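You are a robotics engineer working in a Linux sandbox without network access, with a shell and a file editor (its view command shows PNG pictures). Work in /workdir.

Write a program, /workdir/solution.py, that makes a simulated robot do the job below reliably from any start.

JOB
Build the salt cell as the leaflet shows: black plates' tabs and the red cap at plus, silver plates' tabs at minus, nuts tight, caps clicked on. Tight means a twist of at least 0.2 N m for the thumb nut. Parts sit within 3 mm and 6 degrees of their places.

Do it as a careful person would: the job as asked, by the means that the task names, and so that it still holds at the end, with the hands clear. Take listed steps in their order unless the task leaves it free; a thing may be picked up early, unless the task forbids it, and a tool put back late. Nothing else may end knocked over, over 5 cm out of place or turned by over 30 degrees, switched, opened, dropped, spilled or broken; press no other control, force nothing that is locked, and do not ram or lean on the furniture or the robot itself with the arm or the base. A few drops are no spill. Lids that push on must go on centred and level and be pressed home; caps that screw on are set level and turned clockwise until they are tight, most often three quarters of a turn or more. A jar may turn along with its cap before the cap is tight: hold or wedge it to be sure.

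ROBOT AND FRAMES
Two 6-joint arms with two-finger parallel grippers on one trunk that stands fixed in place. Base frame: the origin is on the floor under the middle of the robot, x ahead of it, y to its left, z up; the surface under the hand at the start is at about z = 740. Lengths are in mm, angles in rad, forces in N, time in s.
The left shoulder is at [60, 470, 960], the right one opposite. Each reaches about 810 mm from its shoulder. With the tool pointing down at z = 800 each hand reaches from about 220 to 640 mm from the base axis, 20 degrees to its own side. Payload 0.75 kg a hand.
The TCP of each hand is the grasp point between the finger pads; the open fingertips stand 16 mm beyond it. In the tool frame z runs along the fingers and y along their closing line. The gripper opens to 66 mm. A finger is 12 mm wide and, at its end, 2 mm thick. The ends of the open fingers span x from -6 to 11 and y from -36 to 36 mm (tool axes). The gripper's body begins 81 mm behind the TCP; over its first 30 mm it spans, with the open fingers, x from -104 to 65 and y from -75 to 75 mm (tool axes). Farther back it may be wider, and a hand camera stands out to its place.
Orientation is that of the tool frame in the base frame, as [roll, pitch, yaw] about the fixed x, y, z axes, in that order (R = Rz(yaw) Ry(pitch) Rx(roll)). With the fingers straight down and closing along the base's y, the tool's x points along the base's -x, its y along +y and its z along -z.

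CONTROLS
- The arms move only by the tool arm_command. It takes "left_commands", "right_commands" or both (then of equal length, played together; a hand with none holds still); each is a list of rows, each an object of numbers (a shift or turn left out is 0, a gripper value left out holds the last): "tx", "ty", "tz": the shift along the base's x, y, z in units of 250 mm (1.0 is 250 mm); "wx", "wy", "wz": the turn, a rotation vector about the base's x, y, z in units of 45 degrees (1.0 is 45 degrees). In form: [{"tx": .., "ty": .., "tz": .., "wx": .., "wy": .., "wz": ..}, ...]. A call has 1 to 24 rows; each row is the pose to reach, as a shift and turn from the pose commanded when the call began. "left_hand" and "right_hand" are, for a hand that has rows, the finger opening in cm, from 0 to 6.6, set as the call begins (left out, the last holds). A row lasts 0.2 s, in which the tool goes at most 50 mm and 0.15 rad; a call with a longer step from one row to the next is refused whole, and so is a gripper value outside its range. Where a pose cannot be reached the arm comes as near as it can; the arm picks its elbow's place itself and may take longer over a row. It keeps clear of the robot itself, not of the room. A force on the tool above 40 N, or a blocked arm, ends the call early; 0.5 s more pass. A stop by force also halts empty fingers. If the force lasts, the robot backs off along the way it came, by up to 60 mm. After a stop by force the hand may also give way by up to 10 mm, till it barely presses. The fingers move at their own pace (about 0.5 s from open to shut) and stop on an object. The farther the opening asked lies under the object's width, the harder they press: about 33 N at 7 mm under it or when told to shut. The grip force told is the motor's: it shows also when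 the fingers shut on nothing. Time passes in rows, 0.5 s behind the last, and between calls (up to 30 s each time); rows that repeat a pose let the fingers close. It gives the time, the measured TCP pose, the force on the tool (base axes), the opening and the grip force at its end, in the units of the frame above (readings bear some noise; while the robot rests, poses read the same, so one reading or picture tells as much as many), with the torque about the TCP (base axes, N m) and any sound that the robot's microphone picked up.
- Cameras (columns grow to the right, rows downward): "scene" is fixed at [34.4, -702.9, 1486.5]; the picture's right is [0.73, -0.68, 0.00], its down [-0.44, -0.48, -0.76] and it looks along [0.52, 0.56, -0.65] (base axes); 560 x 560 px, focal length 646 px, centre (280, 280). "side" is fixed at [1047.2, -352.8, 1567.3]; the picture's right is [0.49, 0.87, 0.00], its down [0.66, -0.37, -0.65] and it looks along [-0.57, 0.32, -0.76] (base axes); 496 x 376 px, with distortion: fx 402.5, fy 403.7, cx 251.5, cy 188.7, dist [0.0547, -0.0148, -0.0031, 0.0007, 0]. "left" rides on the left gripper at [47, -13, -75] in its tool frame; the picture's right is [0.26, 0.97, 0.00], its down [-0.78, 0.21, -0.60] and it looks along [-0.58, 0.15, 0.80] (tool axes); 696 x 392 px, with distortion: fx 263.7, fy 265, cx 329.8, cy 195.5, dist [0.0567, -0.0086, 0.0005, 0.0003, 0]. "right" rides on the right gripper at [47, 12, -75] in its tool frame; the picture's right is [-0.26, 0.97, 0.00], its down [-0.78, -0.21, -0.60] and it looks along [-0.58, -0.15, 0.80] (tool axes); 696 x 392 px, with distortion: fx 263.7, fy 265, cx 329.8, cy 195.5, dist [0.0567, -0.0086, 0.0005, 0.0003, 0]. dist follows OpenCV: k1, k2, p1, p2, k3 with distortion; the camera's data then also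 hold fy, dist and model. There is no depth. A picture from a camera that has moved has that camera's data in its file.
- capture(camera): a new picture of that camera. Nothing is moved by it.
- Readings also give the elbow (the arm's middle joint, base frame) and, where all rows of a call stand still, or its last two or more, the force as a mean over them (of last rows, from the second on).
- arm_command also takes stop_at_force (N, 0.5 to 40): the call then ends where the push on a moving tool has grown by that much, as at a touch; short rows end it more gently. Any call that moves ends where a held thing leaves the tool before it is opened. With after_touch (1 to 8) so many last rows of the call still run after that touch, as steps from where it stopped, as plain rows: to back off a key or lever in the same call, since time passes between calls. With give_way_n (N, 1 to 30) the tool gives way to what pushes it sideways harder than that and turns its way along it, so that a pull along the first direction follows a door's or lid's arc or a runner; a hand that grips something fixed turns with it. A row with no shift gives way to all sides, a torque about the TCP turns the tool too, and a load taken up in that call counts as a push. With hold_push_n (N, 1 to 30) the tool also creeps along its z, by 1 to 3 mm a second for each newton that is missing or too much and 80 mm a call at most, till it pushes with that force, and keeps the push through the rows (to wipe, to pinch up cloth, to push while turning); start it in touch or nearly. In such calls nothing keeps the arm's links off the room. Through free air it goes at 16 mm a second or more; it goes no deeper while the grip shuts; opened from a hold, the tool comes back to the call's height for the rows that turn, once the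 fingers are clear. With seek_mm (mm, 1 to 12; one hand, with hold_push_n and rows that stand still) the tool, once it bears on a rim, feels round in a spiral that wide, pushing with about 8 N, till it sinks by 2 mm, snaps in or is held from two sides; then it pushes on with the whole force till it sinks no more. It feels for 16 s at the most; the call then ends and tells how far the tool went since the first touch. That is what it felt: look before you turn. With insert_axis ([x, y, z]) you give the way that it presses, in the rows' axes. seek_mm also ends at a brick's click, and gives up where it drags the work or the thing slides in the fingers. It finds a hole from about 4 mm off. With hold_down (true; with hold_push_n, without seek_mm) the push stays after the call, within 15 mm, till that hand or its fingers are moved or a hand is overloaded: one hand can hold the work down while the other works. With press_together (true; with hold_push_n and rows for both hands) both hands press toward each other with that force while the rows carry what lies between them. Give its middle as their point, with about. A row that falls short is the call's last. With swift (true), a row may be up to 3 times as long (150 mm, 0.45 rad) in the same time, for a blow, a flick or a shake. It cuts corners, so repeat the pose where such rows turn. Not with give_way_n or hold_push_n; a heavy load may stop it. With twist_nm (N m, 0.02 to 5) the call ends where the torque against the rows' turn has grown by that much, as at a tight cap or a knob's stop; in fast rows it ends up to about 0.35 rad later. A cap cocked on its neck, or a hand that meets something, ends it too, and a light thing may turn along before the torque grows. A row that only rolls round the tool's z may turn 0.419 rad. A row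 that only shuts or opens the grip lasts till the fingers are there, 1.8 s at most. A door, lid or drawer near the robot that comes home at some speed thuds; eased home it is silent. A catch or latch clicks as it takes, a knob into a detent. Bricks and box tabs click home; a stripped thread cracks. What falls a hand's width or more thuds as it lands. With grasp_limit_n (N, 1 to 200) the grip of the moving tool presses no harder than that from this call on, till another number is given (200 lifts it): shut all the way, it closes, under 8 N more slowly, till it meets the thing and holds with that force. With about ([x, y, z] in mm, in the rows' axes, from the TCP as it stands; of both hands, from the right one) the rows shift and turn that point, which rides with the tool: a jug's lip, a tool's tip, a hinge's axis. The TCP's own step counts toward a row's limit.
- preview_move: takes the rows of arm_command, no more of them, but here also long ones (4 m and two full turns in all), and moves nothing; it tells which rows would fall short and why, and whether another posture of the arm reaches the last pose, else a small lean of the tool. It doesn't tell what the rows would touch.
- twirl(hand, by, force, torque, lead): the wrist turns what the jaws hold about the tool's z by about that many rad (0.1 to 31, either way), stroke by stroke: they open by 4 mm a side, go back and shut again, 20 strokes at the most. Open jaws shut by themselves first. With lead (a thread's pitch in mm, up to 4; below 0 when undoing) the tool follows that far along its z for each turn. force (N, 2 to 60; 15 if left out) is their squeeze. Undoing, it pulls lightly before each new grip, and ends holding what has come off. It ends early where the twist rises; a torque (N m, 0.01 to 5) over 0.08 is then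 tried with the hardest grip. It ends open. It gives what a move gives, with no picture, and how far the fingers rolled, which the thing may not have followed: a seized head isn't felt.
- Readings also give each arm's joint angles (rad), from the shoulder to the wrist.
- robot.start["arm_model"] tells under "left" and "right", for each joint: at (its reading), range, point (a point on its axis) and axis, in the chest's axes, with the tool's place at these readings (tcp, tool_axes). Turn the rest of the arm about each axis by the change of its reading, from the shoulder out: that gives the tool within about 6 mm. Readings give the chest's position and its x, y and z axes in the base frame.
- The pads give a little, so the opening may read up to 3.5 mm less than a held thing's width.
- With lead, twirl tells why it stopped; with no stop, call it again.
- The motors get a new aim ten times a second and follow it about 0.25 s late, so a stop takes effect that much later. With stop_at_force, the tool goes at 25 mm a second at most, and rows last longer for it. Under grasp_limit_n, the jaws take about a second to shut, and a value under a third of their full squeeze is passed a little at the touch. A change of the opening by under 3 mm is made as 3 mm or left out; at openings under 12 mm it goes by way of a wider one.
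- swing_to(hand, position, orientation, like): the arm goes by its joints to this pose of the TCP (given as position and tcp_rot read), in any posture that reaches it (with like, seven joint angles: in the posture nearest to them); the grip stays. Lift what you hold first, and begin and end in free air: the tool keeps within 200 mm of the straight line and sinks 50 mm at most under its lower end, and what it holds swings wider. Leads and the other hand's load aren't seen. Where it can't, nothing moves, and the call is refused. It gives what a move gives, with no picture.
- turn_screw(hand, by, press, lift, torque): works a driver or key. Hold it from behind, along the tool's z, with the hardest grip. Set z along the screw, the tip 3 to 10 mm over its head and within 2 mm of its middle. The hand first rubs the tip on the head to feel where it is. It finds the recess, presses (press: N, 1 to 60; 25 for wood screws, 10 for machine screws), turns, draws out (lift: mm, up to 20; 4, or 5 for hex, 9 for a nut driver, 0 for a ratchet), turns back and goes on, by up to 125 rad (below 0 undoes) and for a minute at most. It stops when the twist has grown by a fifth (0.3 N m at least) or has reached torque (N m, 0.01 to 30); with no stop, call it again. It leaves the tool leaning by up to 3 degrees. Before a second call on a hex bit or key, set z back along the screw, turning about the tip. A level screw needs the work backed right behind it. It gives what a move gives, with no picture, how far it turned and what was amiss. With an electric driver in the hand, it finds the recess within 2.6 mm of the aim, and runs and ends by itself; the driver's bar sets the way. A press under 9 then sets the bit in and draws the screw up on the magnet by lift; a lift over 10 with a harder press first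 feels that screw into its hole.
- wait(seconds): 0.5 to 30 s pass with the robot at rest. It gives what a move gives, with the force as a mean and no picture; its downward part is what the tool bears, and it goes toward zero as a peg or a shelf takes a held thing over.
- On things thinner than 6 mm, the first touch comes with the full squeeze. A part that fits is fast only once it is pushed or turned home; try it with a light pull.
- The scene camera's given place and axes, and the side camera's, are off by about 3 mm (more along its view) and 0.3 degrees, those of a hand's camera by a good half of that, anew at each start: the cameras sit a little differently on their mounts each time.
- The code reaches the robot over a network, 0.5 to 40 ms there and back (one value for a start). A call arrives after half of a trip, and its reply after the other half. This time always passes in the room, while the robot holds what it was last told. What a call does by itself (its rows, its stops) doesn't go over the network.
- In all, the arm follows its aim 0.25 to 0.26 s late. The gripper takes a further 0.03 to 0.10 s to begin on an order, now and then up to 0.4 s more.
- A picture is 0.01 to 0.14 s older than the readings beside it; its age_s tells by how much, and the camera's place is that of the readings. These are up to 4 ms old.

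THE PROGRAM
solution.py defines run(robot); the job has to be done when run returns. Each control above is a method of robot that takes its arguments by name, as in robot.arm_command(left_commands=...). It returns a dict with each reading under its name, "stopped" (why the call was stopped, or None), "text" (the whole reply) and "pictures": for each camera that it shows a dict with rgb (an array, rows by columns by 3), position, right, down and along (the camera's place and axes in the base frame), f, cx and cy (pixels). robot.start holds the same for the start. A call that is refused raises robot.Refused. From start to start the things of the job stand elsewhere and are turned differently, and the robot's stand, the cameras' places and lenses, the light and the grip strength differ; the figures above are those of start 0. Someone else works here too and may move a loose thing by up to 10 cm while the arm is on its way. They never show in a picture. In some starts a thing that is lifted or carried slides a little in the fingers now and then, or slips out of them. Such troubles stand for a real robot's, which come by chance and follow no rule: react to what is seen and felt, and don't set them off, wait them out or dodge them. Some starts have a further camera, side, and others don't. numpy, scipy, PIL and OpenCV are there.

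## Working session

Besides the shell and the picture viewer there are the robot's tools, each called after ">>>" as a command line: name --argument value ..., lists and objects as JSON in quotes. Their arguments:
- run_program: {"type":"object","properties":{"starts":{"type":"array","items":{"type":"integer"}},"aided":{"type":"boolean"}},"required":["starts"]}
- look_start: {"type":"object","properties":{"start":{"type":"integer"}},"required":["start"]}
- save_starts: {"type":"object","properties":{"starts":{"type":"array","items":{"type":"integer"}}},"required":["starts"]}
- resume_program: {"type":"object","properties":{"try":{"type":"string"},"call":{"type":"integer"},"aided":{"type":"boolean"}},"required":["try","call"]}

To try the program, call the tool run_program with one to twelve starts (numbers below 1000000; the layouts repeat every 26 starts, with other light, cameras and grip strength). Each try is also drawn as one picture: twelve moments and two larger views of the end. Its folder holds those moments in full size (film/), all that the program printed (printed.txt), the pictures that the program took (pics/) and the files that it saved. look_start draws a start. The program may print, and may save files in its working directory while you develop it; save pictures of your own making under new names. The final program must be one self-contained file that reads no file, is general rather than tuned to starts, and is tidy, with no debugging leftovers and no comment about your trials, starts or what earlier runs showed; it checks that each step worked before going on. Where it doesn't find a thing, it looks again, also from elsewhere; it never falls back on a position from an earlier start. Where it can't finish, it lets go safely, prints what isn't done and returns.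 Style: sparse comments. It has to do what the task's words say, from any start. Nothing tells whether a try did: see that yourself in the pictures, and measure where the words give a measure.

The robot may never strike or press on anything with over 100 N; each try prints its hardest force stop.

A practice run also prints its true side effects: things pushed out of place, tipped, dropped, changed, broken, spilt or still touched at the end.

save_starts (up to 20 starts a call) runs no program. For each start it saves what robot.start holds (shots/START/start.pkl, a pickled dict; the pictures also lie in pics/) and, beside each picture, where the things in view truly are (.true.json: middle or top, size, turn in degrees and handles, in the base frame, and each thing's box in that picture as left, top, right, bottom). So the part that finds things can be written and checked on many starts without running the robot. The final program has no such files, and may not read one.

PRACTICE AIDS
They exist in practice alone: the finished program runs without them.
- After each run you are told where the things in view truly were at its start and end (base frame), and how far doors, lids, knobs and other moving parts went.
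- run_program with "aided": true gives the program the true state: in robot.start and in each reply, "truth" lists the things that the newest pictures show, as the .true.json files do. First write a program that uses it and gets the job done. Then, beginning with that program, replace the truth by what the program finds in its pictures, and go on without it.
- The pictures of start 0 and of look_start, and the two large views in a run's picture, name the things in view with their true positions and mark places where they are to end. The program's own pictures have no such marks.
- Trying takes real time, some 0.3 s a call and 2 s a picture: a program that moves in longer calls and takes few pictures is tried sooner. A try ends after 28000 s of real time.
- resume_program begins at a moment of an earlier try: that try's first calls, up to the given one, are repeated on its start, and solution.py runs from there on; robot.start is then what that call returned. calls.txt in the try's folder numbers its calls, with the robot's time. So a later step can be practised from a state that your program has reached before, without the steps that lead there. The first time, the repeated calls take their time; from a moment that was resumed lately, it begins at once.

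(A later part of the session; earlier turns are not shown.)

```bash
cd /workdir/dev; cat src/d_world.py src/e_arm.py
```

```text
# ---------------------------------------------------------------- what is known of the world

class Thing:
    """A part or a camera. `seat` is its pose on the hand or the cell that carries it, else in the base frame."""

    def __init__(self, kind, seat, carrier=None):
        self.kind, self.seat, self.carrier = kind, seat, carrier
        self.solids = SHAPES.get(kind, [])
        self.low = np.min([solid.lo for solid in self.solids] or [0 * UP], 0)
        self.high = np.max([solid.hi for solid in self.solids] or [0 * UP], 0)
        self.corners = np.stack(np.meshgrid(*zip(self.low, self.high)), -1).reshape(-1, 3)
        self.slots = None
        self.sought, self.match = 0, 0.0

    @property
    def pose(self):
        return self.seat if self.carrier is None else self.carrier.pose @ self.seat

    @property
    def place(self):
        return self.pose[:3, 3]

    def slopes(self, size):
        """Its twist per unit of each of the world's unknowns."""
        if self.carrier is None:
            H, R = np.zeros((6, size)), np.eye(3)
        else:
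            H, R = self.carrier.slopes(size), self.carrier.pose[:3, :3]
            H[:3] += np.cross(H[3:].T, R @ self.seat[:3, 3]).T
        H[:, self.slots] = np.kron(np.eye(2), R)
        return H

    def correct(self, change):
        self.seat = twisted(self.seat, change)


class World:
    """One Kalman filter over the arms' errors, the cameras' mounts and the parts' poses."""

    def __init__(self):
        self.members, self.things = [], []
        self.doubt = np.zeros((0, 0))

    @property
    def cell(self):
        return next((thing for thing in self.things if thing.kind == 'cell'), None)

    def loose(self, kind):
        return [thing for thing in self.things if thing.kind == kind and thing.carrier is None]

    def enrol(self, member, doubt):
        member.slots = slice(len(self.doubt), len(self.doubt) + len(doubt))
        self.doubt = np.pad(self.doubt, (0, len(doubt)))
        self.members.append(member)
        self.reset(member.slots, doubt)
        return member

    def add(self, kind, pose, doubt, carrier=None):
        thing = self.enrol(Thing(kind, pose), doubt)
        self.put(thing, pose, doubt, carrier)
        self.things.append(thing)
        return thing

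    def seeming(self, camera, place):
        """The twist, per unit of each unknown, that a camera's errors put into what it finds on a level face."""
        H, ray = camera.slopes(len(self.doubt)), place - camera.place
        shift = H[:3] + np.cross(H[3:].T, ray).T
        return np.r_[shift - np.outer(ray / ray[2], shift[2]), np.outer(UP, H[5])]

    def discover(self, kind, pose, doubt, camera):
        """Adds a thing whose pose shares the errors of the camera that found it."""
        thing = self.add(kind, pose, doubt)
        link = np.eye(len(self.doubt))
        link[thing.slots] += self.seeming(camera, thing.place)
        self.doubt = link @ self.doubt @ link.T
        return thing

    def reset(self, slots, doubt, kept=0.0):
        self.doubt[slots] *= kept
        self.doubt[:, slots] *= kept
        self.doubt[slots, slots] += doubt

    def put(self, thing, pose, doubt, carrier=None):
        thing.seat, thing.carrier = pose if carrier is None else inv(carrier.pose) @ pose, carrier
        self.blur(thing, doubt, 0.0)

    def blur(self, thing, doubt, kept=1.0):
        """Adds a doubt that is given in the thing's own axes."""
        turn = np.kron(np.eye(2), thing.seat[:3, :3])
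        self.reset(thing.slots, turn @ doubt @ turn.T, kept)

    def observe(self, camera, view, least=0.55, tries=1):
        """Fits the things in view, and learns from it if enough of their edges are found."""
        view.camera = camera.pose
        for thing in self.things:
            thing.sought, thing.match = 0, 0.0
            self.blur(thing, spread([0.03, 0.03, 0], [0, 0, 0.02]))
        seen = [thing for thing in self.things if view.shows(thing.solids, thing.pose)]
        if not seen:
            return False
        root = np.linalg.cholesky(self.doubt + 1e-12 * np.eye(len(self.doubt)))
        basis = np.array([member.slopes(len(root)) for member in (camera, *seen)]) @ root
        _, size, axes = np.linalg.svd((basis * TWIST_SCALE[:, None]).reshape(-1, len(root)), full_matrices=False)
        axes = axes[size > 0.05].T
        for number in range(tries):
            guess = np.random.default_rng(number).standard_normal(axes.shape[1]) * min(number, 1.2)
            unknowns, left, sought, found = view.fit([(thing.solids, thing.pose) for thing in seen], basis @ axes, guess)
            for thing, count, share in zip(seen, sought, found / np.maximum(sought, 12)):
                thing.sought, thing.match = count, share
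            if found.sum() >= max(least * sought.sum(), 15):
                gain = root @ axes
                self.doubt -= gain @ (np.eye(len(left)) - left) @ gain.T
                for member in self.members:
                    member.correct((gain @ unknowns)[member.slots])
                view.camera = camera.pose
                return True
        return False


# ---------------------------------------------------------------- arms

ELBOW = np.array([59.55, 0, 300])
UPPER, FORE, HAND = norm(ELBOW), 300.0, 199.8
CRANK = np.arctan2(ELBOW[0], ELBOW[2])
JOINT_READINGS = [0, 1, 3, 4, 5, 6]
JOINT_SIGNS = {'left': np.array([-1, 1, 1, -1, 1, -1]), 'right': np.ones(6)}
JOINT_LOW = np.array([-3.0, -1.7, 0.44, -2.95, 0.15, -3.02])
JOINT_HIGH = np.array([3.0, 1.195, 3.0, 2.95, 2.15, 3.02])
ROW_KEYS = ('tx', 'ty', 'tz', 'wx', 'wy', 'wz')
ROW_UNITS = np.array([250, 250, 250, 45 * DEG, 45 * DEG, 45 * DEG])


def forward(q):
    """The tool's pose from the shoulder, and its twist per unit of each joint."""
    R0 = rot_z(q[0])
    R1 = R0 @ rot_y(q[1])
    R2 = R1 @ rot_y(q[2])
    R3 = R2 @ rot_z(q[3])
    R5 = R3 @ rot_y(q[4]) @ rot_z(q[5])
    elbow = R1 @ ELBOW
    wrist = elbow + R2[:, 2] * FORE
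    tcp = wrist + R5[:, 2] * HAND
    axes = np.array([UP, R0[:, 1], R0[:, 1], R2[:, 2], R3[:, 1], R5[:, 2]])
    levers = tcp - np.array([0 * UP, 0 * UP, elbow, wrist, wrist, wrist])
    return frame(tcp, R5), np.c_[np.cross(axes, levers), axes].T


def inverse(pose):
    """Joint angles for a pose from the shoulder; out of reach, the arm is stretched toward it."""
    wrist = pose[:3, 3] - pose[:3, 2] * HAND
    bend = np.arccos(np.clip((wrist @ wrist - UPPER ** 2 - FORE ** 2) / (2 * UPPER * FORE), -1, 1))
    lean = np.arctan2(norm(wrist[:2]), wrist[2]) - np.arctan2(FORE * np.sin(bend), UPPER + FORE * np.cos(bend))
    return with_wrist([heading(wrist), lean - CRANK, bend + CRANK], pose[:3, :3])


def with_wrist(q, R):
    """The first three of these joints, and a wrist that gives the tool the axes R."""
    M = (rot_z(q[0]) @ rot_y(q[1] + q[2])).T @ R
    return np.array([*q[:3], np.arctan2(M[1, 2], M[0, 2]), np.arccos(np.clip(M[2, 2], -1, 1)), np.arctan2(M[2, 1], -M[2, 0])])


def reachable(q):
    return bool(np.all((JOINT_LOW < q) & (q < JOINT_HIGH)))


def loads(q):
    """A measure of the torque that the arm's weight puts on each joint."""
    elbow, wrist = UPPER * np.sin(q[1] + CRANK), FORE * np.sin(q[1] + q[2])
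    across = np.cos(q[1] + q[2]) * np.cos(q[3]) * np.sin(q[4]) + np.sin(q[1] + q[2]) * np.cos(q[4])
    roll = -np.sin(q[1] + q[2]) * np.sin(q[3]) * np.sin(q[4])
    pitch = np.sin(q[1] + q[2]) * np.cos(q[3]) * np.cos(q[4]) + np.cos(q[1] + q[2]) * np.sin(q[4])
    return np.array([0, 3 * elbow + 2 * wrist + 100 * across, 2 * wrist + 100 * across, 100 * roll, 100 * pitch, 0]) / 300


def pointing(azimuth, tilt, roll=0.0):
    """Tool axes: fingers down, leaning by `tilt` toward `azimuth`. At a roll of pi the camera is on top."""
    return rot_z(azimuth) @ rot_y(np.pi - tilt) @ rot_z(roll)


def between(A, B, count):
    twist = twist_between(A, B)
    return [twisted(A, twist * (k + 1) / count) for k in range(count)]


def rows_between(a, b):
    """Joint aims that lead from a to b in steps that one row can take."""
    step = twist_between(forward(a)[0], forward(b)[0])
    count = int(max(norm(step[:3]) / 47, norm(step[3:]) / 0.14)) + 1
    marks = np.linspace(a, b, count + 1)
    return [b] if count == 1 else sum(map(rows_between, marks[:-1], marks[1:]), [])


def pose_of_camera(picture):
    axes = np.array([picture['right'], picture['down'], picture['along']]).T
    return frame(picture['position'], Rotation.from_matrix(axes).as_matrix())


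class Arm:
    """One arm, steered in joint space: its aim leads each joint by that joint's sag and friction."""

    SAG = np.array([0, -6.4, -2.7, -23, -20, 0]) * 1e-3
    FRICTION = np.array([2.7, 7, 6.5, 4.7, 4.7, 4.2]) * 1e-3
    FRICTION_PER_LOAD = np.array([0, 3.8, 0, 0, 0, 0]) * 1e-3
    STIFFNESS = np.array([43, 265, 227, 78, 37, 10.4]) * 1e3  # N mm per rad
    SLACK = np.array([0.5, 0.7, 0.7, 0.3, 0.3, 0.3]) * 1e-3
    # Errors of the readings: joint offsets, give under load, the shoulder's twist, and a passing twist of the tool.
    OFFSETS, GIVE, STAND, PASSING = slice(0, 6), slice(6, 12), slice(12, 18), slice(18, 24)
    ERROR_SIZES = np.r_[np.array([10, 10, 10, 40, 45, 50, 0, 1.5, 3, 6, 6, 0]) * 1e-3,
                        8, 6, 3, 0.005, 0.005, 0.002, 0.3, 0.3, 0.3, 0.0012, 0.0012, 0.0012]

    def __init__(self, robot, world, side):
        self.robot, self.world, self.side = robot, world, side
        start = robot.start
        self.shoulder = np.add(start['chest position'], start['arm_model'][side]['point'][1])
        self.errors = np.zeros(24)
        self.slots = None
        world.enrol(self, np.diag(self.ERROR_SIZES ** 2))
        self.reply, self.q = start, self.joints(start)
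        self.way, self.unsure = np.zeros(6), 0.9  # how the joints last turned, and how much of a miss to put down to the aim
        self.aim = self.aim_for(self.q, self.way)
        self.pose = self.tool(self.q)
        mount = inv(shifted(forward(self.q)[0], self.shoulder)) @ pose_of_camera(start['pictures'][side])
        self.camera = world.enrol(Thing(side, mount, self), spread(1.7, 0.2))
        self.sample_view = View(start['pictures'][side], self.camera.pose, mount, 66)
        self.whites, self.heard = [], ''

    def joints(self, reply):
        """The joint readings, which are coarse, refined by the pose that is read beside them."""
        q = np.array(reply[self.side + '_joint angles'])[JOINT_READINGS] * JOINT_SIGNS[self.side]
        R = Rotation.from_euler('xyz', reply[self.side + '_tcp_rot']).as_matrix()
        T, J = forward(q)
        weight = np.array([0.007, 0.007, 0.007, 1, 1, 1])
        miss = twist_between(T, frame(reply[self.side + '_position'] - self.shoulder, R))
        return q + np.linalg.lstsq(np.r_[J * weight[:, None], np.eye(6)], np.r_[miss * weight, np.zeros(6)])[0]

    @property
    def opening(self):
        return self.reply[self.side + '_gripper_width']

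    def tool(self, q):
        """Where the tool truly is at these joint readings."""
        e = self.errors
        T = forward(q + e[self.OFFSETS] + e[self.GIVE] * loads(q))[0]
        return twisted(twisted(frame(self.shoulder), e[self.STAND]) @ T, e[self.PASSING])

    def solve(self, pose):
        """The joint readings at which the tool truly has this pose."""
        e = self.errors
        q = inverse(inv(twisted(frame(self.shoulder), e[self.STAND])) @ twisted(pose, -e[self.PASSING]))
        q = q - e[self.OFFSETS]
        return q - e[self.GIVE] * loads(q - e[self.GIVE] * loads(q))

    def slopes(self, size):
        T, J = forward(self.q + self.errors[self.OFFSETS])
        stand = np.eye(6)
        stand[:3, 3:] = np.cross(np.eye(3), T[:3, 3]).T
        H = np.zeros((6, size))
        H[:, self.slots] = np.c_[J, J * loads(self.q), stand, np.eye(6)]
        return H

    def correct(self, change):
        self.errors += change
        self.pose = self.tool(self.q)

    def aim_for(self, q, way):
        load = loads(q)
        return q + self.SAG * load + way * (self.FRICTION + self.FRICTION_PER_LOAD * abs(load))

    def send(self, aims, opening=None, **options):
        """Plays joint aims as rows. Tells why the robot stopped, if it did."""
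        rows = sum(map(rows_between, [self.aim] + aims, aims), [])
        if opening is not None:
            options[self.side + '_hand'] = float(np.clip(opening, 0, 66)) / 10
        for first in range(0, len(rows), 24):
            start = forward(self.aim)[0]
            commands = [dict(zip(ROW_KEYS, (twist_between(start, forward(aim)[0]) / ROW_UNITS).tolist()))
                        for aim in rows[first:first + 24]]
            try:
                self.reply = self.robot.arm_command(**{self.side + '_commands': commands}, **options)
            except self.robot.Refused as refusal:
                self.arrive()
                raise Trouble(str(refusal)) from refusal
            self.heard += self.reply.get('heard', '')
            self.aim = rows[first:first + 24][-1]
            stopped = self.reply['stopped'] or next((key for key in self.reply if 'out of reach' in key), None)
            if stopped:
                return stopped
        return None

    def follow(self, path, opening=None, pause=0, touch=False, **options):
        """Leads the joints along a path, after `pause` rows for the fingers. Without a touch it learns from its miss."""
        aims, q, way = [self.aim] * pause, self.q, self.way
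        for number, target in enumerate(path):
            moves = ((target - q) * way > 0) | (abs(target - q) > self.SLACK)
            way = np.where(moves, np.sign(target - q), way)
            if number == 0 and (way != self.way).any():
                aims.append(self.aim_for(q, way))
            q = np.where(moves, target, q)
            aims.append(self.aim_for(q, way))
        stopped = self.send(aims + aims[-1:], opening, **options)
        self.way = way
        self.arrive(stopped)
        if len(path) and not (stopped or touch):
            miss = norm(forward(q)[1] @ (self.q - q) * TWIST_SCALE)
            self.aim = self.aim + (self.q - q) * max(self.unsure, 0.2 if miss < 7 else 0.7)
            self.unsure /= 1 + self.unsure
        return stopped

    def arrive(self, stopped=None):
        q = self.joints(self.reply)
        if stopped:
            self.aim, self.way, self.unsure = q, np.zeros(6), 0.9
        kept = np.exp(-norm(q - self.q) / 0.25)
        J = forward(q)[1] * np.minimum(0.4 * abs(q - self.q) + 1e-4, 0.2e-3)
        passing = slice(self.slots.start + self.PASSING.start, self.slots.stop)
        self.world.reset(passing, (1 - kept ** 2) * np.diag(self.ERROR_SIZES[self.PASSING] ** 2) + J @ J.T, kept)
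        self.errors[self.PASSING] *= kept
        self.q, self.pose = q, self.tool(q)

    def line(self, start, end, step=25.0):
        twist = twist_between(start, end)
        count = int(max(norm(twist[:3]), 250 * norm(twist[3:])) / step) + 1
        return [self.solve(pose) for pose in between(start, end, count)]

    def capture(self):
        picture = self.robot.capture(camera=self.side)['pictures'][self.side]
        view = View(picture, self.camera.pose, self.camera.seat, self.opening)
        if len(self.whites) < 3:
            self.whites.append(view.table_colour())
        view.balance(np.mean(self.whites, 0))
        return view
```

```bash
cd /workdir/dev; cat src/e_arm2.py src/f_find.py
```

```text
# ---------------------------------------------------------------- moving clear of things

def shell(x, y, z, step):
    """Points on the faces of a box."""
    grid = np.stack(np.meshgrid(*[np.linspace(a, b, int((b - a) / step) + 2) for a, b in (x, y, z)], indexing='ij'), -1)
    skin = np.ones(grid.shape[:3], bool)
    skin[1:-1, 1:-1, 1:-1] = False
    return grid[skin]


HOUSING = np.concatenate([shell((-22, 22), (-74, 74), (-98, -72), 8), shell((-105, -30), (-23, 23), (-138, -90), 10),
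                          shell((30, 63), (3, 21), (-92, -70), 9), shell((-30, 30), (-22, 22), (-140, -92), 10),
                          shell((-30, 30), (-32, 32), (-215, -140), 12)])
FINGER = np.concatenate([*np.linspace(FINGER_TIP, FINGER_WAIST, 11),
                         shell((-22, 22), (4, 25), (-48, -30), 8), shell((-29, 29), (2, 28), (-72, -48), 9)])
PLINTH = box('jet', (-300, 172), (-800, 800), (TABLE, 845))
LEAFLET_BEHIND, LEAFLET_SIDE, LEAFLET_LEAN = 125, 330, 0.25  # the room behind the cell that is left to the leaflet
HOVER = 32
HOME = (0, -0.1, 2.1, 0, 1.0)
Vantage = namedtuple('Vantage', 'cost hand pose')


def cost_of(choice):
    return choice.cost


class Hand(Arm):
    """An arm that plans its way among the known things."""

    def __init__(self, robot, world, side):
        super().__init__(robot, world, side)
        self.shunned = []

    @contextmanager
    def trying(self, pose):
        """A tool pose at which a trouble comes up is shunned from then on."""
        self.shunned.append(pose)
        yield
        self.shunned.pop()

    def dislike(self, pose):
        return sum(4 for shunned in self.shunned if norm((pose - shunned)[:3] * [100, 100, 100, 1]) < 25)

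    @property
    def load(self):
        return next((thing for thing in self.world.things if thing.carrier is self), None)

    def outer_points(self, poses, opening, load=None):
        """Points on the hand, and on a load, for each tool pose."""
        parts = [HOUSING * [1, -np.sign(self.shoulder[1]), 1]]
        parts += [(FINGER + [0, opening / 2, 0]) * [1, side, 1] for side in SIDES]
        if load is not None:
            parts += [carry(load.seat, shell(*zip(solid.lo, solid.hi), 9)) for solid in load.solids]
        poses = np.asarray(poses)
        return np.concatenate(parts) @ poses[:, :3, :3].transpose(0, 2, 1) + poses[:, None, :3, 3]

    def room(self, poses, opening, load=None, spare=()):
        """For each tool pose, the gap between the hand and the nearest thing, up to 25 mm."""
        points = self.outer_points(poses, opening, load)
        gaps = np.minimum(points[..., 2] - TABLE, PLINTH.distance(points))
        gaps[:, len(HOUSING):] += 10 * (load is None)  # fingers may come down to the table
        lowest, highest = points.min((0, 1)), points.max((0, 1))
        for thing in self.world.things:
            if not isinstance(thing.carrier, Arm) and thing not in spare:
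                corners = carry(thing.pose, thing.corners)
                low, high = corners.min(0) - 28, corners.max(0) + 28
                if np.all((low < highest) & (high > lowest)):
                    near = np.all((points > low) & (points < high), -1)
                    local = carry(inv(thing.pose), points[near])
                    gaps[near] = np.min([gaps[near]] + [solid.distance(local) for solid in thing.solids], 0)
        gaps[:, :len(HOUSING)] -= 3
        return np.minimum(gaps.min(1), 25)

    def strain(self, pose):
        """How awkward a tool pose is for the joints; infinite where they cannot take it."""
        q = self.solve(pose)
        over = [(1.2 - q[2]) / 0.2, (0.58 - q[4]) / 0.1, (abs(q[3]) - 2.0) / 0.4, (abs(q[5]) - 2.6) / 0.15, (q[1] - 1.0) / 0.1]
        return np.sum(np.maximum(over, 0) ** 2) if reachable(q) else np.inf

    def ascent(self, pose, height, pull):
        """Joint path from a pose: straight up at first, then on to a height, drawn in toward the shoulder."""
        inward = unit((self.shoulder - pose[:3, 3]) * [1, 1, 0])
        rise = max(height - pose[2, 3], 0)
        knee = shifted(pose, min(rise, 25) * UP)
        for more in range(0, 100, 5):
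            top = shifted(pose, rise * UP + (pull + more) * inward)
            if self.solve(top)[2] > 0.7:
                break
        return [self.solve(pose)] + self.line(pose, knee, 30)[:bool(rise)] + self.line(knee, top, 40)[:9 * (rise > 25 or pull + more > 0)]

    def crossings(self, a, b):
        """Joint paths from a to b. Those that keep a load level come first."""
        A, B = forward(a)[0], forward(b)[0]
        shift = norm((A - B)[:3, 3])
        if self.load:
            change = B[:3, :3] @ A[:3, :3].T
            yaw = np.arctan2(change[1, 0] - change[0, 1], change[0, 0] + change[1, 1])
            rest = vector_of(rot_z(-yaw) @ change)
            for turn in (yaw, yaw - np.copysign(2 * np.pi, yaw)):
                shares = np.linspace(0, 1, int(max(shift / 38, np.hypot(turn, norm(rest)) / 0.13)) + 2)
                yield [with_wrist(a + (b - a) * k, rot_z(turn * k) @ rot_of(rest * k) @ A[:3, :3]) for k in shares]
        yield list(np.linspace(a, b, int(max(shift / 42, abs(b - a).max() / 0.13)) + 2))

    def passes(self, path, opening, gap):
        path = np.array(path)
        if not reachable(path[1:-1]) or len(path) > 1 and abs(np.diff(path, axis=0)).max() > 0.6:
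            return False
        poses = [self.tool(q) for q in np.r_[path, (path[1:] + path[:-1]) / 2]]
        return self.room(poses, opening, self.load).min() >= gap

    def nears_leaflet(self, poses, opening, load=None):
        cell = self.world.cell
        if cell is None:
            return False
        x, y, z = (self.outer_points(poses, opening, load) - cell.place).T
        return np.any((abs(y) < LEAFLET_SIDE) & (x > LEAFLET_BEHIND + LEAFLET_LEAN * z))

    def route(self, goal, opening):
        """Joint path up, across and down to a pose, or None."""
        needed = np.minimum(self.room([self.pose, goal], opening, self.load) - 1.5, 6)
        for choice in range(3):
            for pull, height in [*product((0, 60, 130), (0, 800, 835, 870, 910, 960)), (0, 1010)]:
                up, down = self.ascent(self.pose, height, pull), self.ascent(goal, height, pull)
                for across in list(self.crossings(up[-1], down[-1]))[choice:choice + 1]:
                    if (self.passes(across, opening, 16 if len(across) > 2 else min(needed))
                            and not self.nears_leaflet([self.tool(q) for q in across], opening, self.load)
                            and self.passes(up, opening, needed[0]) and self.passes(down, opening, needed[1])):
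                        return up[1:] + across[1:] + down[-2::-1]
        return None

    def move(self, path, opening=None, **options):
        """Follows a path and notices a load that is gone."""
        stopped = self.follow(path, opening, **options)
        load = self.load
        if load and opening is None and (self.opening < PARTS[load.kind].width - 7 or 'left the tool' in (stopped or '')):
            raise Lost(load, 'slipped out of the fingers')
        return stopped

    def go(self, pose, step=25.0, **options):
        path = self.line(self.pose, pose, step)
        if not reachable(np.array(path[-1])):
            raise Trouble('out of reach')
        return self.move(path, **options)

    def travel(self, goal, opening=None):
        for _ in range(3):
            path = self.route(goal, max(self.opening, opening or 0)) if reachable(self.solve(goal)) else None
            if path is None:
                raise Trouble('no clear way')
            if not self.move(path, opening):
                return
        raise Trouble('the arm is held up')

    def park(self):
        q = np.r_[HOME, self.q[5]]
        if abs(q - self.q).max() > 0.1:
            self.travel(self.tool(q))

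    def vantage(self, spot, roll, distance=300):
        """The cost and the pose of looking down on a spot as steeply as the arm allows."""
        options = []
        for tilt, more in product(range(0, 56, 7), (1, 1.3)):
            R = pointing(heading(spot - self.shoulder), tilt * DEG, roll)
            ray = R @ rot_y(-20 * DEG) @ UP
            pose = frame(spot - ray * distance * more - R @ self.camera.seat[:3, 3], R)
            cost = self.strain(pose) + 8 * ray[:2] @ ray[:2] + 5 * (more - 1)
            if cost < np.inf and (pose[2, 3] < TABLE + distance * 0.45 or pose[0, 3] < PLINTH.hi[0] + 50
                                  or self.nears_leaflet([pose], 66)):
                cost = np.inf
            options.append(Vantage(cost, self, pose))
        return min(options, key=cost_of)

    def grip(self, opening):
        self.follow([], opening, pause=2)

    def look(self):
        """Takes a picture and learns from it. A load that has slid in the fingers is sought more widely."""
        view, load = self.capture(), self.load
        if load:
            self.world.blur(load, spread(0.25, np.multiply(0.4, PARTS[load.kind].play)))
        self.world.observe(self.camera, view)
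        if load and load.match < 0.6:
            pose, sought, found, _ = view.fit_alone(load.solids, load.pose, spread(3, np.multiply(5, PARTS[load.kind].play)))
            LOG('wide', load.kind, round(load.match, 2), round(found / max(sought, 12), 2), carry(inv(load.pose), pose[:3, 3]))
            if found / max(sought, 12) > max(load.match + 0.2, 0.6):
                self.world.put(load, pose, spread(1, np.multiply(1.5, PARTS[load.kind].play)), self)
                self.world.observe(self.camera, view)
        return view


# ---------------------------------------------------------------- finding things

REACH = 745
ODD = 2.3
PROOF = 0.85  # the share of a part's edges that has to show; less for one that has fallen among others
SHADOW = 0.41  # a shadow may have the black cap's edges, so its colour's score may fall only this far short of that share
CLEAR_LEAD = 8  # in edges, of one way round over another
STEP = 1.5
GRID = np.stack(np.meshgrid(np.arange(140, 880, STEP), np.arange(-820, 720, STEP), [TABLE], indexing='ij'), -1)[:, :, 0]
WITHIN_REACH = (np.hypot(GRID[..., 0] - 60, abs(GRID[..., 1]) - 470) < REACH) & (GRID[..., 0] > 215)
SPOTS = GRID[::14, ::14][WITHIN_REACH[::14, ::14]]


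@cache
def stencils(kind, yaw):
    """For each height of a kind's main colour: a filter that rewards its face and punishes what lies around it."""
    faces = [s for s in SHAPES[kind] if s.material == SHAPES[kind][0].material and s.edges]
    if 'cap' in kind:
        faces = [box('jet', (-CAP_RADIUS, CAP_RADIUS), (-CAP_LENGTH / 2, CAP_LENGTH / 2), (0, CAP_RADIUS))]
    half = int(max(norm(np.maximum(abs(s.lo), abs(s.hi))[:2]) for s in faces) / STEP) + 6
    spots = np.stack(np.meshgrid(*[np.arange(-half, half + 1) * STEP] * 2, [0], indexing='ij'), -1)[:, :, 0] @ rot_z(yaw)
    gaps = [s.distance(spots + s.middle * UP) for s in faces]
    outside = np.min(gaps, 0)
    filters = []
    for top in sorted({s.hi[2] for s in faces}):
        gap = np.min([g for g, s in zip(gaps, faces) if s.hi[2] == top], 0)
        face, around = gap < 0, (outside > 1) & (gap < 7)
        hole = np.any([norm(spots[..., :2] - (x, y), axis=-1) < r - 0.5 for x, y, r in faces[0].holes] or [gap > 999], 0)
        face &= ~hole
        weights = face / face.sum() - around / around.sum()
        if kind in ROUND:
            weights = (weights + face / face.sum() - hole / hole.sum()) / 2
        filters.append((top, weights.astype(np.float32)))
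    return filters


def candidates(view, kind, level, known=()):
    """Scores and poses at which the picture's colours look like this kind, the best first. Known things don't count."""
    features, unexplained = colour_features(view.image), view.free.copy()
    for thing in known:
        for solid in thing.solids:
            outline = view.pixels(carry(thing.pose, shell(*zip(solid.lo - 1.5, solid.hi + 1.5), 10)))
            cv2.fillConvexPoly(unexplained, cv2.convexHull(outline.round().astype(np.int32)), 0)
    yaws = [0] if kind in ROUND else np.arange(0, 180 if kind == 'bar' or 'cap' in kind else 360, 7.5) * DEG
    rows, columns = np.nonzero(norm(GRID - view.camera[:3, 3], axis=-1) < 520)
    window = np.s_[rows.min():rows.max(), columns.min():columns.max()]
    grid, maps, scores = GRID[window], {}, []
    for top, _ in stencils(kind, 0):
        pixels = view.pixels(grid + (level - TABLE + top) * UP)
        seen = view.sample(features, pixels)
        like = seen @ [-1, 1, 1] if kind == 'ring' else np.exp(-strangeness(seen, SHAPES[kind][0].material) ** 2 / 8)
        maps[top] = (like * view.sample(unexplained, pixels, cv2.INTER_NEAREST)).astype(np.float32)
    for yaw in yaws:
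        scores.append(np.mean([cv2.filter2D(maps[top], -1, weights) for top, weights in stencils(kind, yaw)], 0))
    best, turn = np.max(scores, 0) * (WITHIN_REACH[window] & view.covers(grid)), np.argmax(scores, 0)
    peaks = np.argwhere((best == cv2.dilate(best, np.ones((11, 11)))) & (best > 0.22))
    peaks = sorted(map(tuple, peaks), key=lambda peak: -best[peak])
    return [(best[peak], resting(kind, *grid[peak][:2], yaws[turn[peak]], level)) for peak in peaks]


def in_rack(view, kind, pose):
    beside = [(side * (SHAPES[kind][0].hi[0] + gap), y, -4) for side in SIDES for gap in (4, 9) for y in range(-40, 41, 10)]
    return kind in RACKED and view.oddness(carry(pose, beside), 'wood') < 2.5


def settled(view, kind, pose, things):
    """Slides a find along the line of sight, down onto the first of these things or the table."""
    main = SHAPES[kind][0]
    middle, level = carry(pose, main.middle), TABLE + RACK_TOP * (kind in RACKED)
    ray = middle - view.camera[:3, 3]
    shifts = np.outer(np.arange(TABLE + ROD_TOP, TABLE - 0.1, -0.5) - level, ray / ray[2])
    feet = middle * [1, 1, 0] + (level - 0.3) * UP + np.outer(np.linspace(-55, 55, 23) * (kind in RACKED), pose[:3, 1])
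    borne = feet[0, 2] + shifts[:, 2] < TABLE
    for thing in things:
        local = carry(inv(thing.pose), feet + shifts[:, None])
        borne |= np.any([solid.distance(local) < 0 for solid in thing.solids], (0, 2))
    return shifted(pose, shifts[borne.argmax()])


def lookalikes(kind):
    """The turns after which a part looks nearly the same, beginning with none."""
    if 'plate' in kind:
        return [frame(R=rot_z(a)) @ face for face in (frame(), FACE_DOWN) for a in (0, np.pi)]
    return [frame()] + [END_FOR_END] * ('cap' in kind)


def faces_wrong_way(view, cap):
    """Whether a cap shows a dark hole in place of its crown, or none in place of its mouth."""
    facing = unit(view.camera[:3, 3] - cap.place) @ cap.pose[:3, 2]
    circle = np.array([rot_z(a)[0] for a in np.arange(12) * 30 * DEG])
    middles = np.array([(x, y, CAP_LENGTH * (facing > 0)) for x, y in product(np.arange(-3.5, 3.6, 0.5), repeat=2)])[:, None]
    hole, rim = (view.sample(view.image, view.pixels(carry(cap.pose, middles + radius * circle))).mean(-1) for radius in (1.5, 4.6))
    shade = np.min(hole.mean(1) / np.percentile(rim, 15, axis=1))
    LOG('mouth', cap.kind, round(facing, 2), round(shade, 2))
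    return shade < 0.64 if facing > 0.5 else shade > 0.85 and facing < -0.5


def truer_way(view, part, others):
    """The turn that a cap or a plate needs to agree with a close view, or None."""
    if 'plate' not in part.kind:
        return END_FOR_END if 'cap' in part.kind and faces_wrong_way(view, part) else None
    turns = lookalikes(part.kind)
    scores = [view.fit_alone(part.solids, part.pose @ turn, spread(0.2, 0.1), others).score for turn in turns]
    LOG('ways', part.kind, np.array(scores) - scores[0])
    return turns[np.argmax(scores)] if max(scores) > scores[0] + CLEAR_LEAD else None


def try_out(view, kind, pose, others, play):
    """The share of a part's edges that are found near a pose, and where they put it. Edges on its like don't count."""
    fits = [view.fit_alone(SHAPES[kind], pose @ turn, lying(kind, 2, 4) + play, others) for turn in lookalikes(kind)]
    fit = max(fits, key=lambda fit: fit.score - CLEAR_LEAD * face_down(kind, fit.pose))
    bodies = [(SHAPES[kind], fit.pose)] + [(other.solids, other.pose) for other in others if other.kind == kind in PLATES]
    whole, distinct = (np.sum(view.model_edges(some, masked=False)[-1] == 0) for some in (bodies[:1], bodies))
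    return fit.found / max(fit.sought, 0.95 * distinct, 0.5 * whole, 12), fit.pose


def clearance(things, points):
    """How far each point lies beside the nearest of these things."""
    gaps = np.full(np.shape(points)[:-1], 99.0)
    for thing in things:
        middle = carry(thing.pose, (thing.low + thing.high) / 2)
        local = carry(inv(thing.pose), np.multiply(points, [1, 1, 0]) + middle * UP)
        gaps = np.minimum(gaps, box('wood', *zip(thing.low, thing.high)).distance(local))
    return gaps


class Scout:
    """Finds the things, and with them the arms' errors."""

    def __init__(self, robot):
        self.robot, self.world = robot, World()
        self.hands = [Hand(robot, self.world, side) for side in ('right', 'left')]
        self.active, self.chance = self.hands[0], np.random.default_rng(0)
        self.interest = np.ones(len(SPOTS))  # how much another look at each spot is worth
        self.patience = np.ones(len(SPOTS))  # how much a doubtful find there adds to that
        self.proof = PROOF
        self.at_work = False

    def nearest(self, spot):
        return min(self.hands, key=lambda hand: norm(spot - hand.shoulder))

    def engage(self, hand):
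        for other in self.hands:
            if other is not hand:
                other.park()
        self.active = hand
        return hand

    def missing(self, kind):
        return (1 if kind == 'cell' else PARTS[kind].count) - sum(thing.kind == kind for thing in self.world.things)

    def detect(self, hand, view, kind):
        """Adds the parts of a kind that show. One that has gone astray may lie on other things, a long one askew."""
        world, main = self.world, SHAPES[kind][0]
        play = spread([0, 6, 2.5], [3, 3, 0]) * (self.at_work and kind in RACKED)
        alike = [thing for thing in world.loose(kind) if self.at_work and kind in PLATES and thing.sought]
        for score, pose in candidates(view, kind, TABLE + RACK_TOP * (kind in RACKED), alike)[:4 + 2 * PARTS[kind].count]:
            odd = view.oddness(carry(pose, np.linspace(main.lo, main.hi, 22)[3:-3]), main.material)
            bases = alike + [thing for thing in world.things if thing.kind == 'jig' or self.at_work and thing.kind != kind]
            others = [thing for thing in world.things if thing not in bases]
            if self.at_work or not in_rack(view, kind, pose):
                pose = settled(view, kind, pose, bases)
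            if kind == 'nut' and norm(carry(world.cell.pose, JIG_BOLTS) - pose[:3, 3], axis=1).min() < 20:
                continue
            if self.missing(kind) and clearance(others, pose[:3, 3]) > main.hi[0] - 4 and odd < ODD:
                near = [thing for thing in world.things if clearance([thing], pose[:3, 3]) < 90]
                share, pose = try_out(view, kind, pose, near, play)
                DETECT(kind, score, share, pose, odd)
                if share > self.proof and (kind != 'black cap' or score > self.proof - SHADOW):
                    world.discover(kind, pose, lying(kind, 2.5, 2.5) + play, hand.camera)
                elif score > 0.42 or share > 0.6:
                    self.follow_up(pose, main.hi[1] + 25)

    def find_cell(self, hand, view):
        world = self.world
        for score, pose in candidates(view, 'cell', TABLE)[:2]:
            world.add('cell', pose, lying('cell', 0.5, 0.2), world.discover('jig', pose, lying('jig', 6, 4), hand.camera))
            if world.observe(hand.camera, view, 0.8, 4):
                return
            world.things.clear()
            self.follow_up(pose, 120)

    def follow_up(self, pose, radius):
        around = norm(SPOTS - pose[:3, 3], axis=1) < radius
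        self.interest += around * self.patience * 150 / max(around.sum(), 1)
        self.patience[around] *= 0.5

    def scan(self, vantage, kinds, least=0.55, tries=1):
        """Looks from a vantage, drops what isn't there and adds what is new. Tells whether known things fitted."""
        hand, world = vantage.hand, self.world
        self.engage(hand)
        hand.travel(vantage.pose, 66)
        view = hand.capture()
        self.interest *= np.where(view.covers(SPOTS), 0.3, 1)
        if not world.cell:
            return self.find_cell(hand, view)
        fitted = world.observe(hand.camera, view, least, tries)
        SCAN(self, hand, view, fitted)
        if fitted or tries == 1:
            for thing in world.things[2:]:
                if thing.kind in kinds and thing.carrier is None and thing.sought > 15 and thing.match < 0.3:
                    world.things.remove(thing)
            for kind in filter(self.missing, PARTS):
                self.detect(hand, view, kind)
        return fitted

    def search(self, kinds, views=25):
        """Looks about, from the most promising vantage each time, till none of these kinds is missing."""
        for number in range(views):
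            if not any(map(self.missing, kinds)):
                return
            self.proof = PROOF - 0.01 * min(number, 10) * self.at_work
            options = []
            for spot in self.chance.choice(SPOTS, 14, p=self.interest ** 2 / (self.interest ** 2).sum()):
                for hand, roll in product({self.nearest(spot), self.nearest(spot + self.active.shoulder * [0, 0.3, 0])}, (0, -1.4, 1.4, -2.6, 2.6)):
                    cost, _, pose = hand.vantage(spot, roll)
                    gain = self.interest[hand.sample_view.covers(SPOTS, pose @ hand.camera.seat)].sum() + 1e-9
                    effort = 1 + cost / 8 + abs(hand.solve(pose) - hand.q).max() / 8 + (hand is not self.active)
                    options.append(Vantage(effort / gain, hand, pose))
            with suppress(Trouble):
                self.scan(min(options, key=cost_of), kinds)

    def need(self, kind):
        """The loose things of a kind, which are sought if none is known."""
        if not self.world.loose(kind):
            self.interest += 0.05
            self.search([kind])
        if not self.world.loose(kind):
            raise Trouble(f'no {kind} is to be found')
        return self.world.loose(kind)

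    def survey(self):
        self.interest = np.exp(-abs(SPOTS[:, 1]) / 200) * SPOTS[:, 0]
        self.search(['cell'])
        if not self.world.cell:
            raise Trouble('the cell is not to be found')
        self.interest = np.exp(-(SPOTS[:, 1] / 700) ** 2)
        for hand in self.hands:
            fits = 0
            for roll in (1.3, 0, 2.6, 0.7, 2.0, -1.0):
                if fits < 3:
                    vantage = hand.vantage(self.world.cell.place + [0, 20, 0], -roll * np.sign(hand.shoulder[1]))
                    fits += self.scan(vantage, PARTS, 0.75, 15)
            if fits < 2:
                raise Trouble(f'the {hand.side} camera does not make out the cell')
        self.search(PARTS)
        self.add_racks()
        self.at_work = True

    def add_racks(self):
        """A rack lies under each row of three."""
        racked = [thing for thing in self.world.things if thing.kind in RACKED and thing.place[2] > TABLE + 5]
        while racked:
            row = [thing for thing in racked if norm(thing.place - racked[0].place) < 2.3 * RACK_PITCH]
            middle = np.mean([thing.place for thing in row], 0)
            self.world.add('rack', frame((*middle[:2], TABLE), row[0].pose[:3, :3]), lying('rack', 1, 1))
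            racked = [thing for thing in racked if thing not in row]
```

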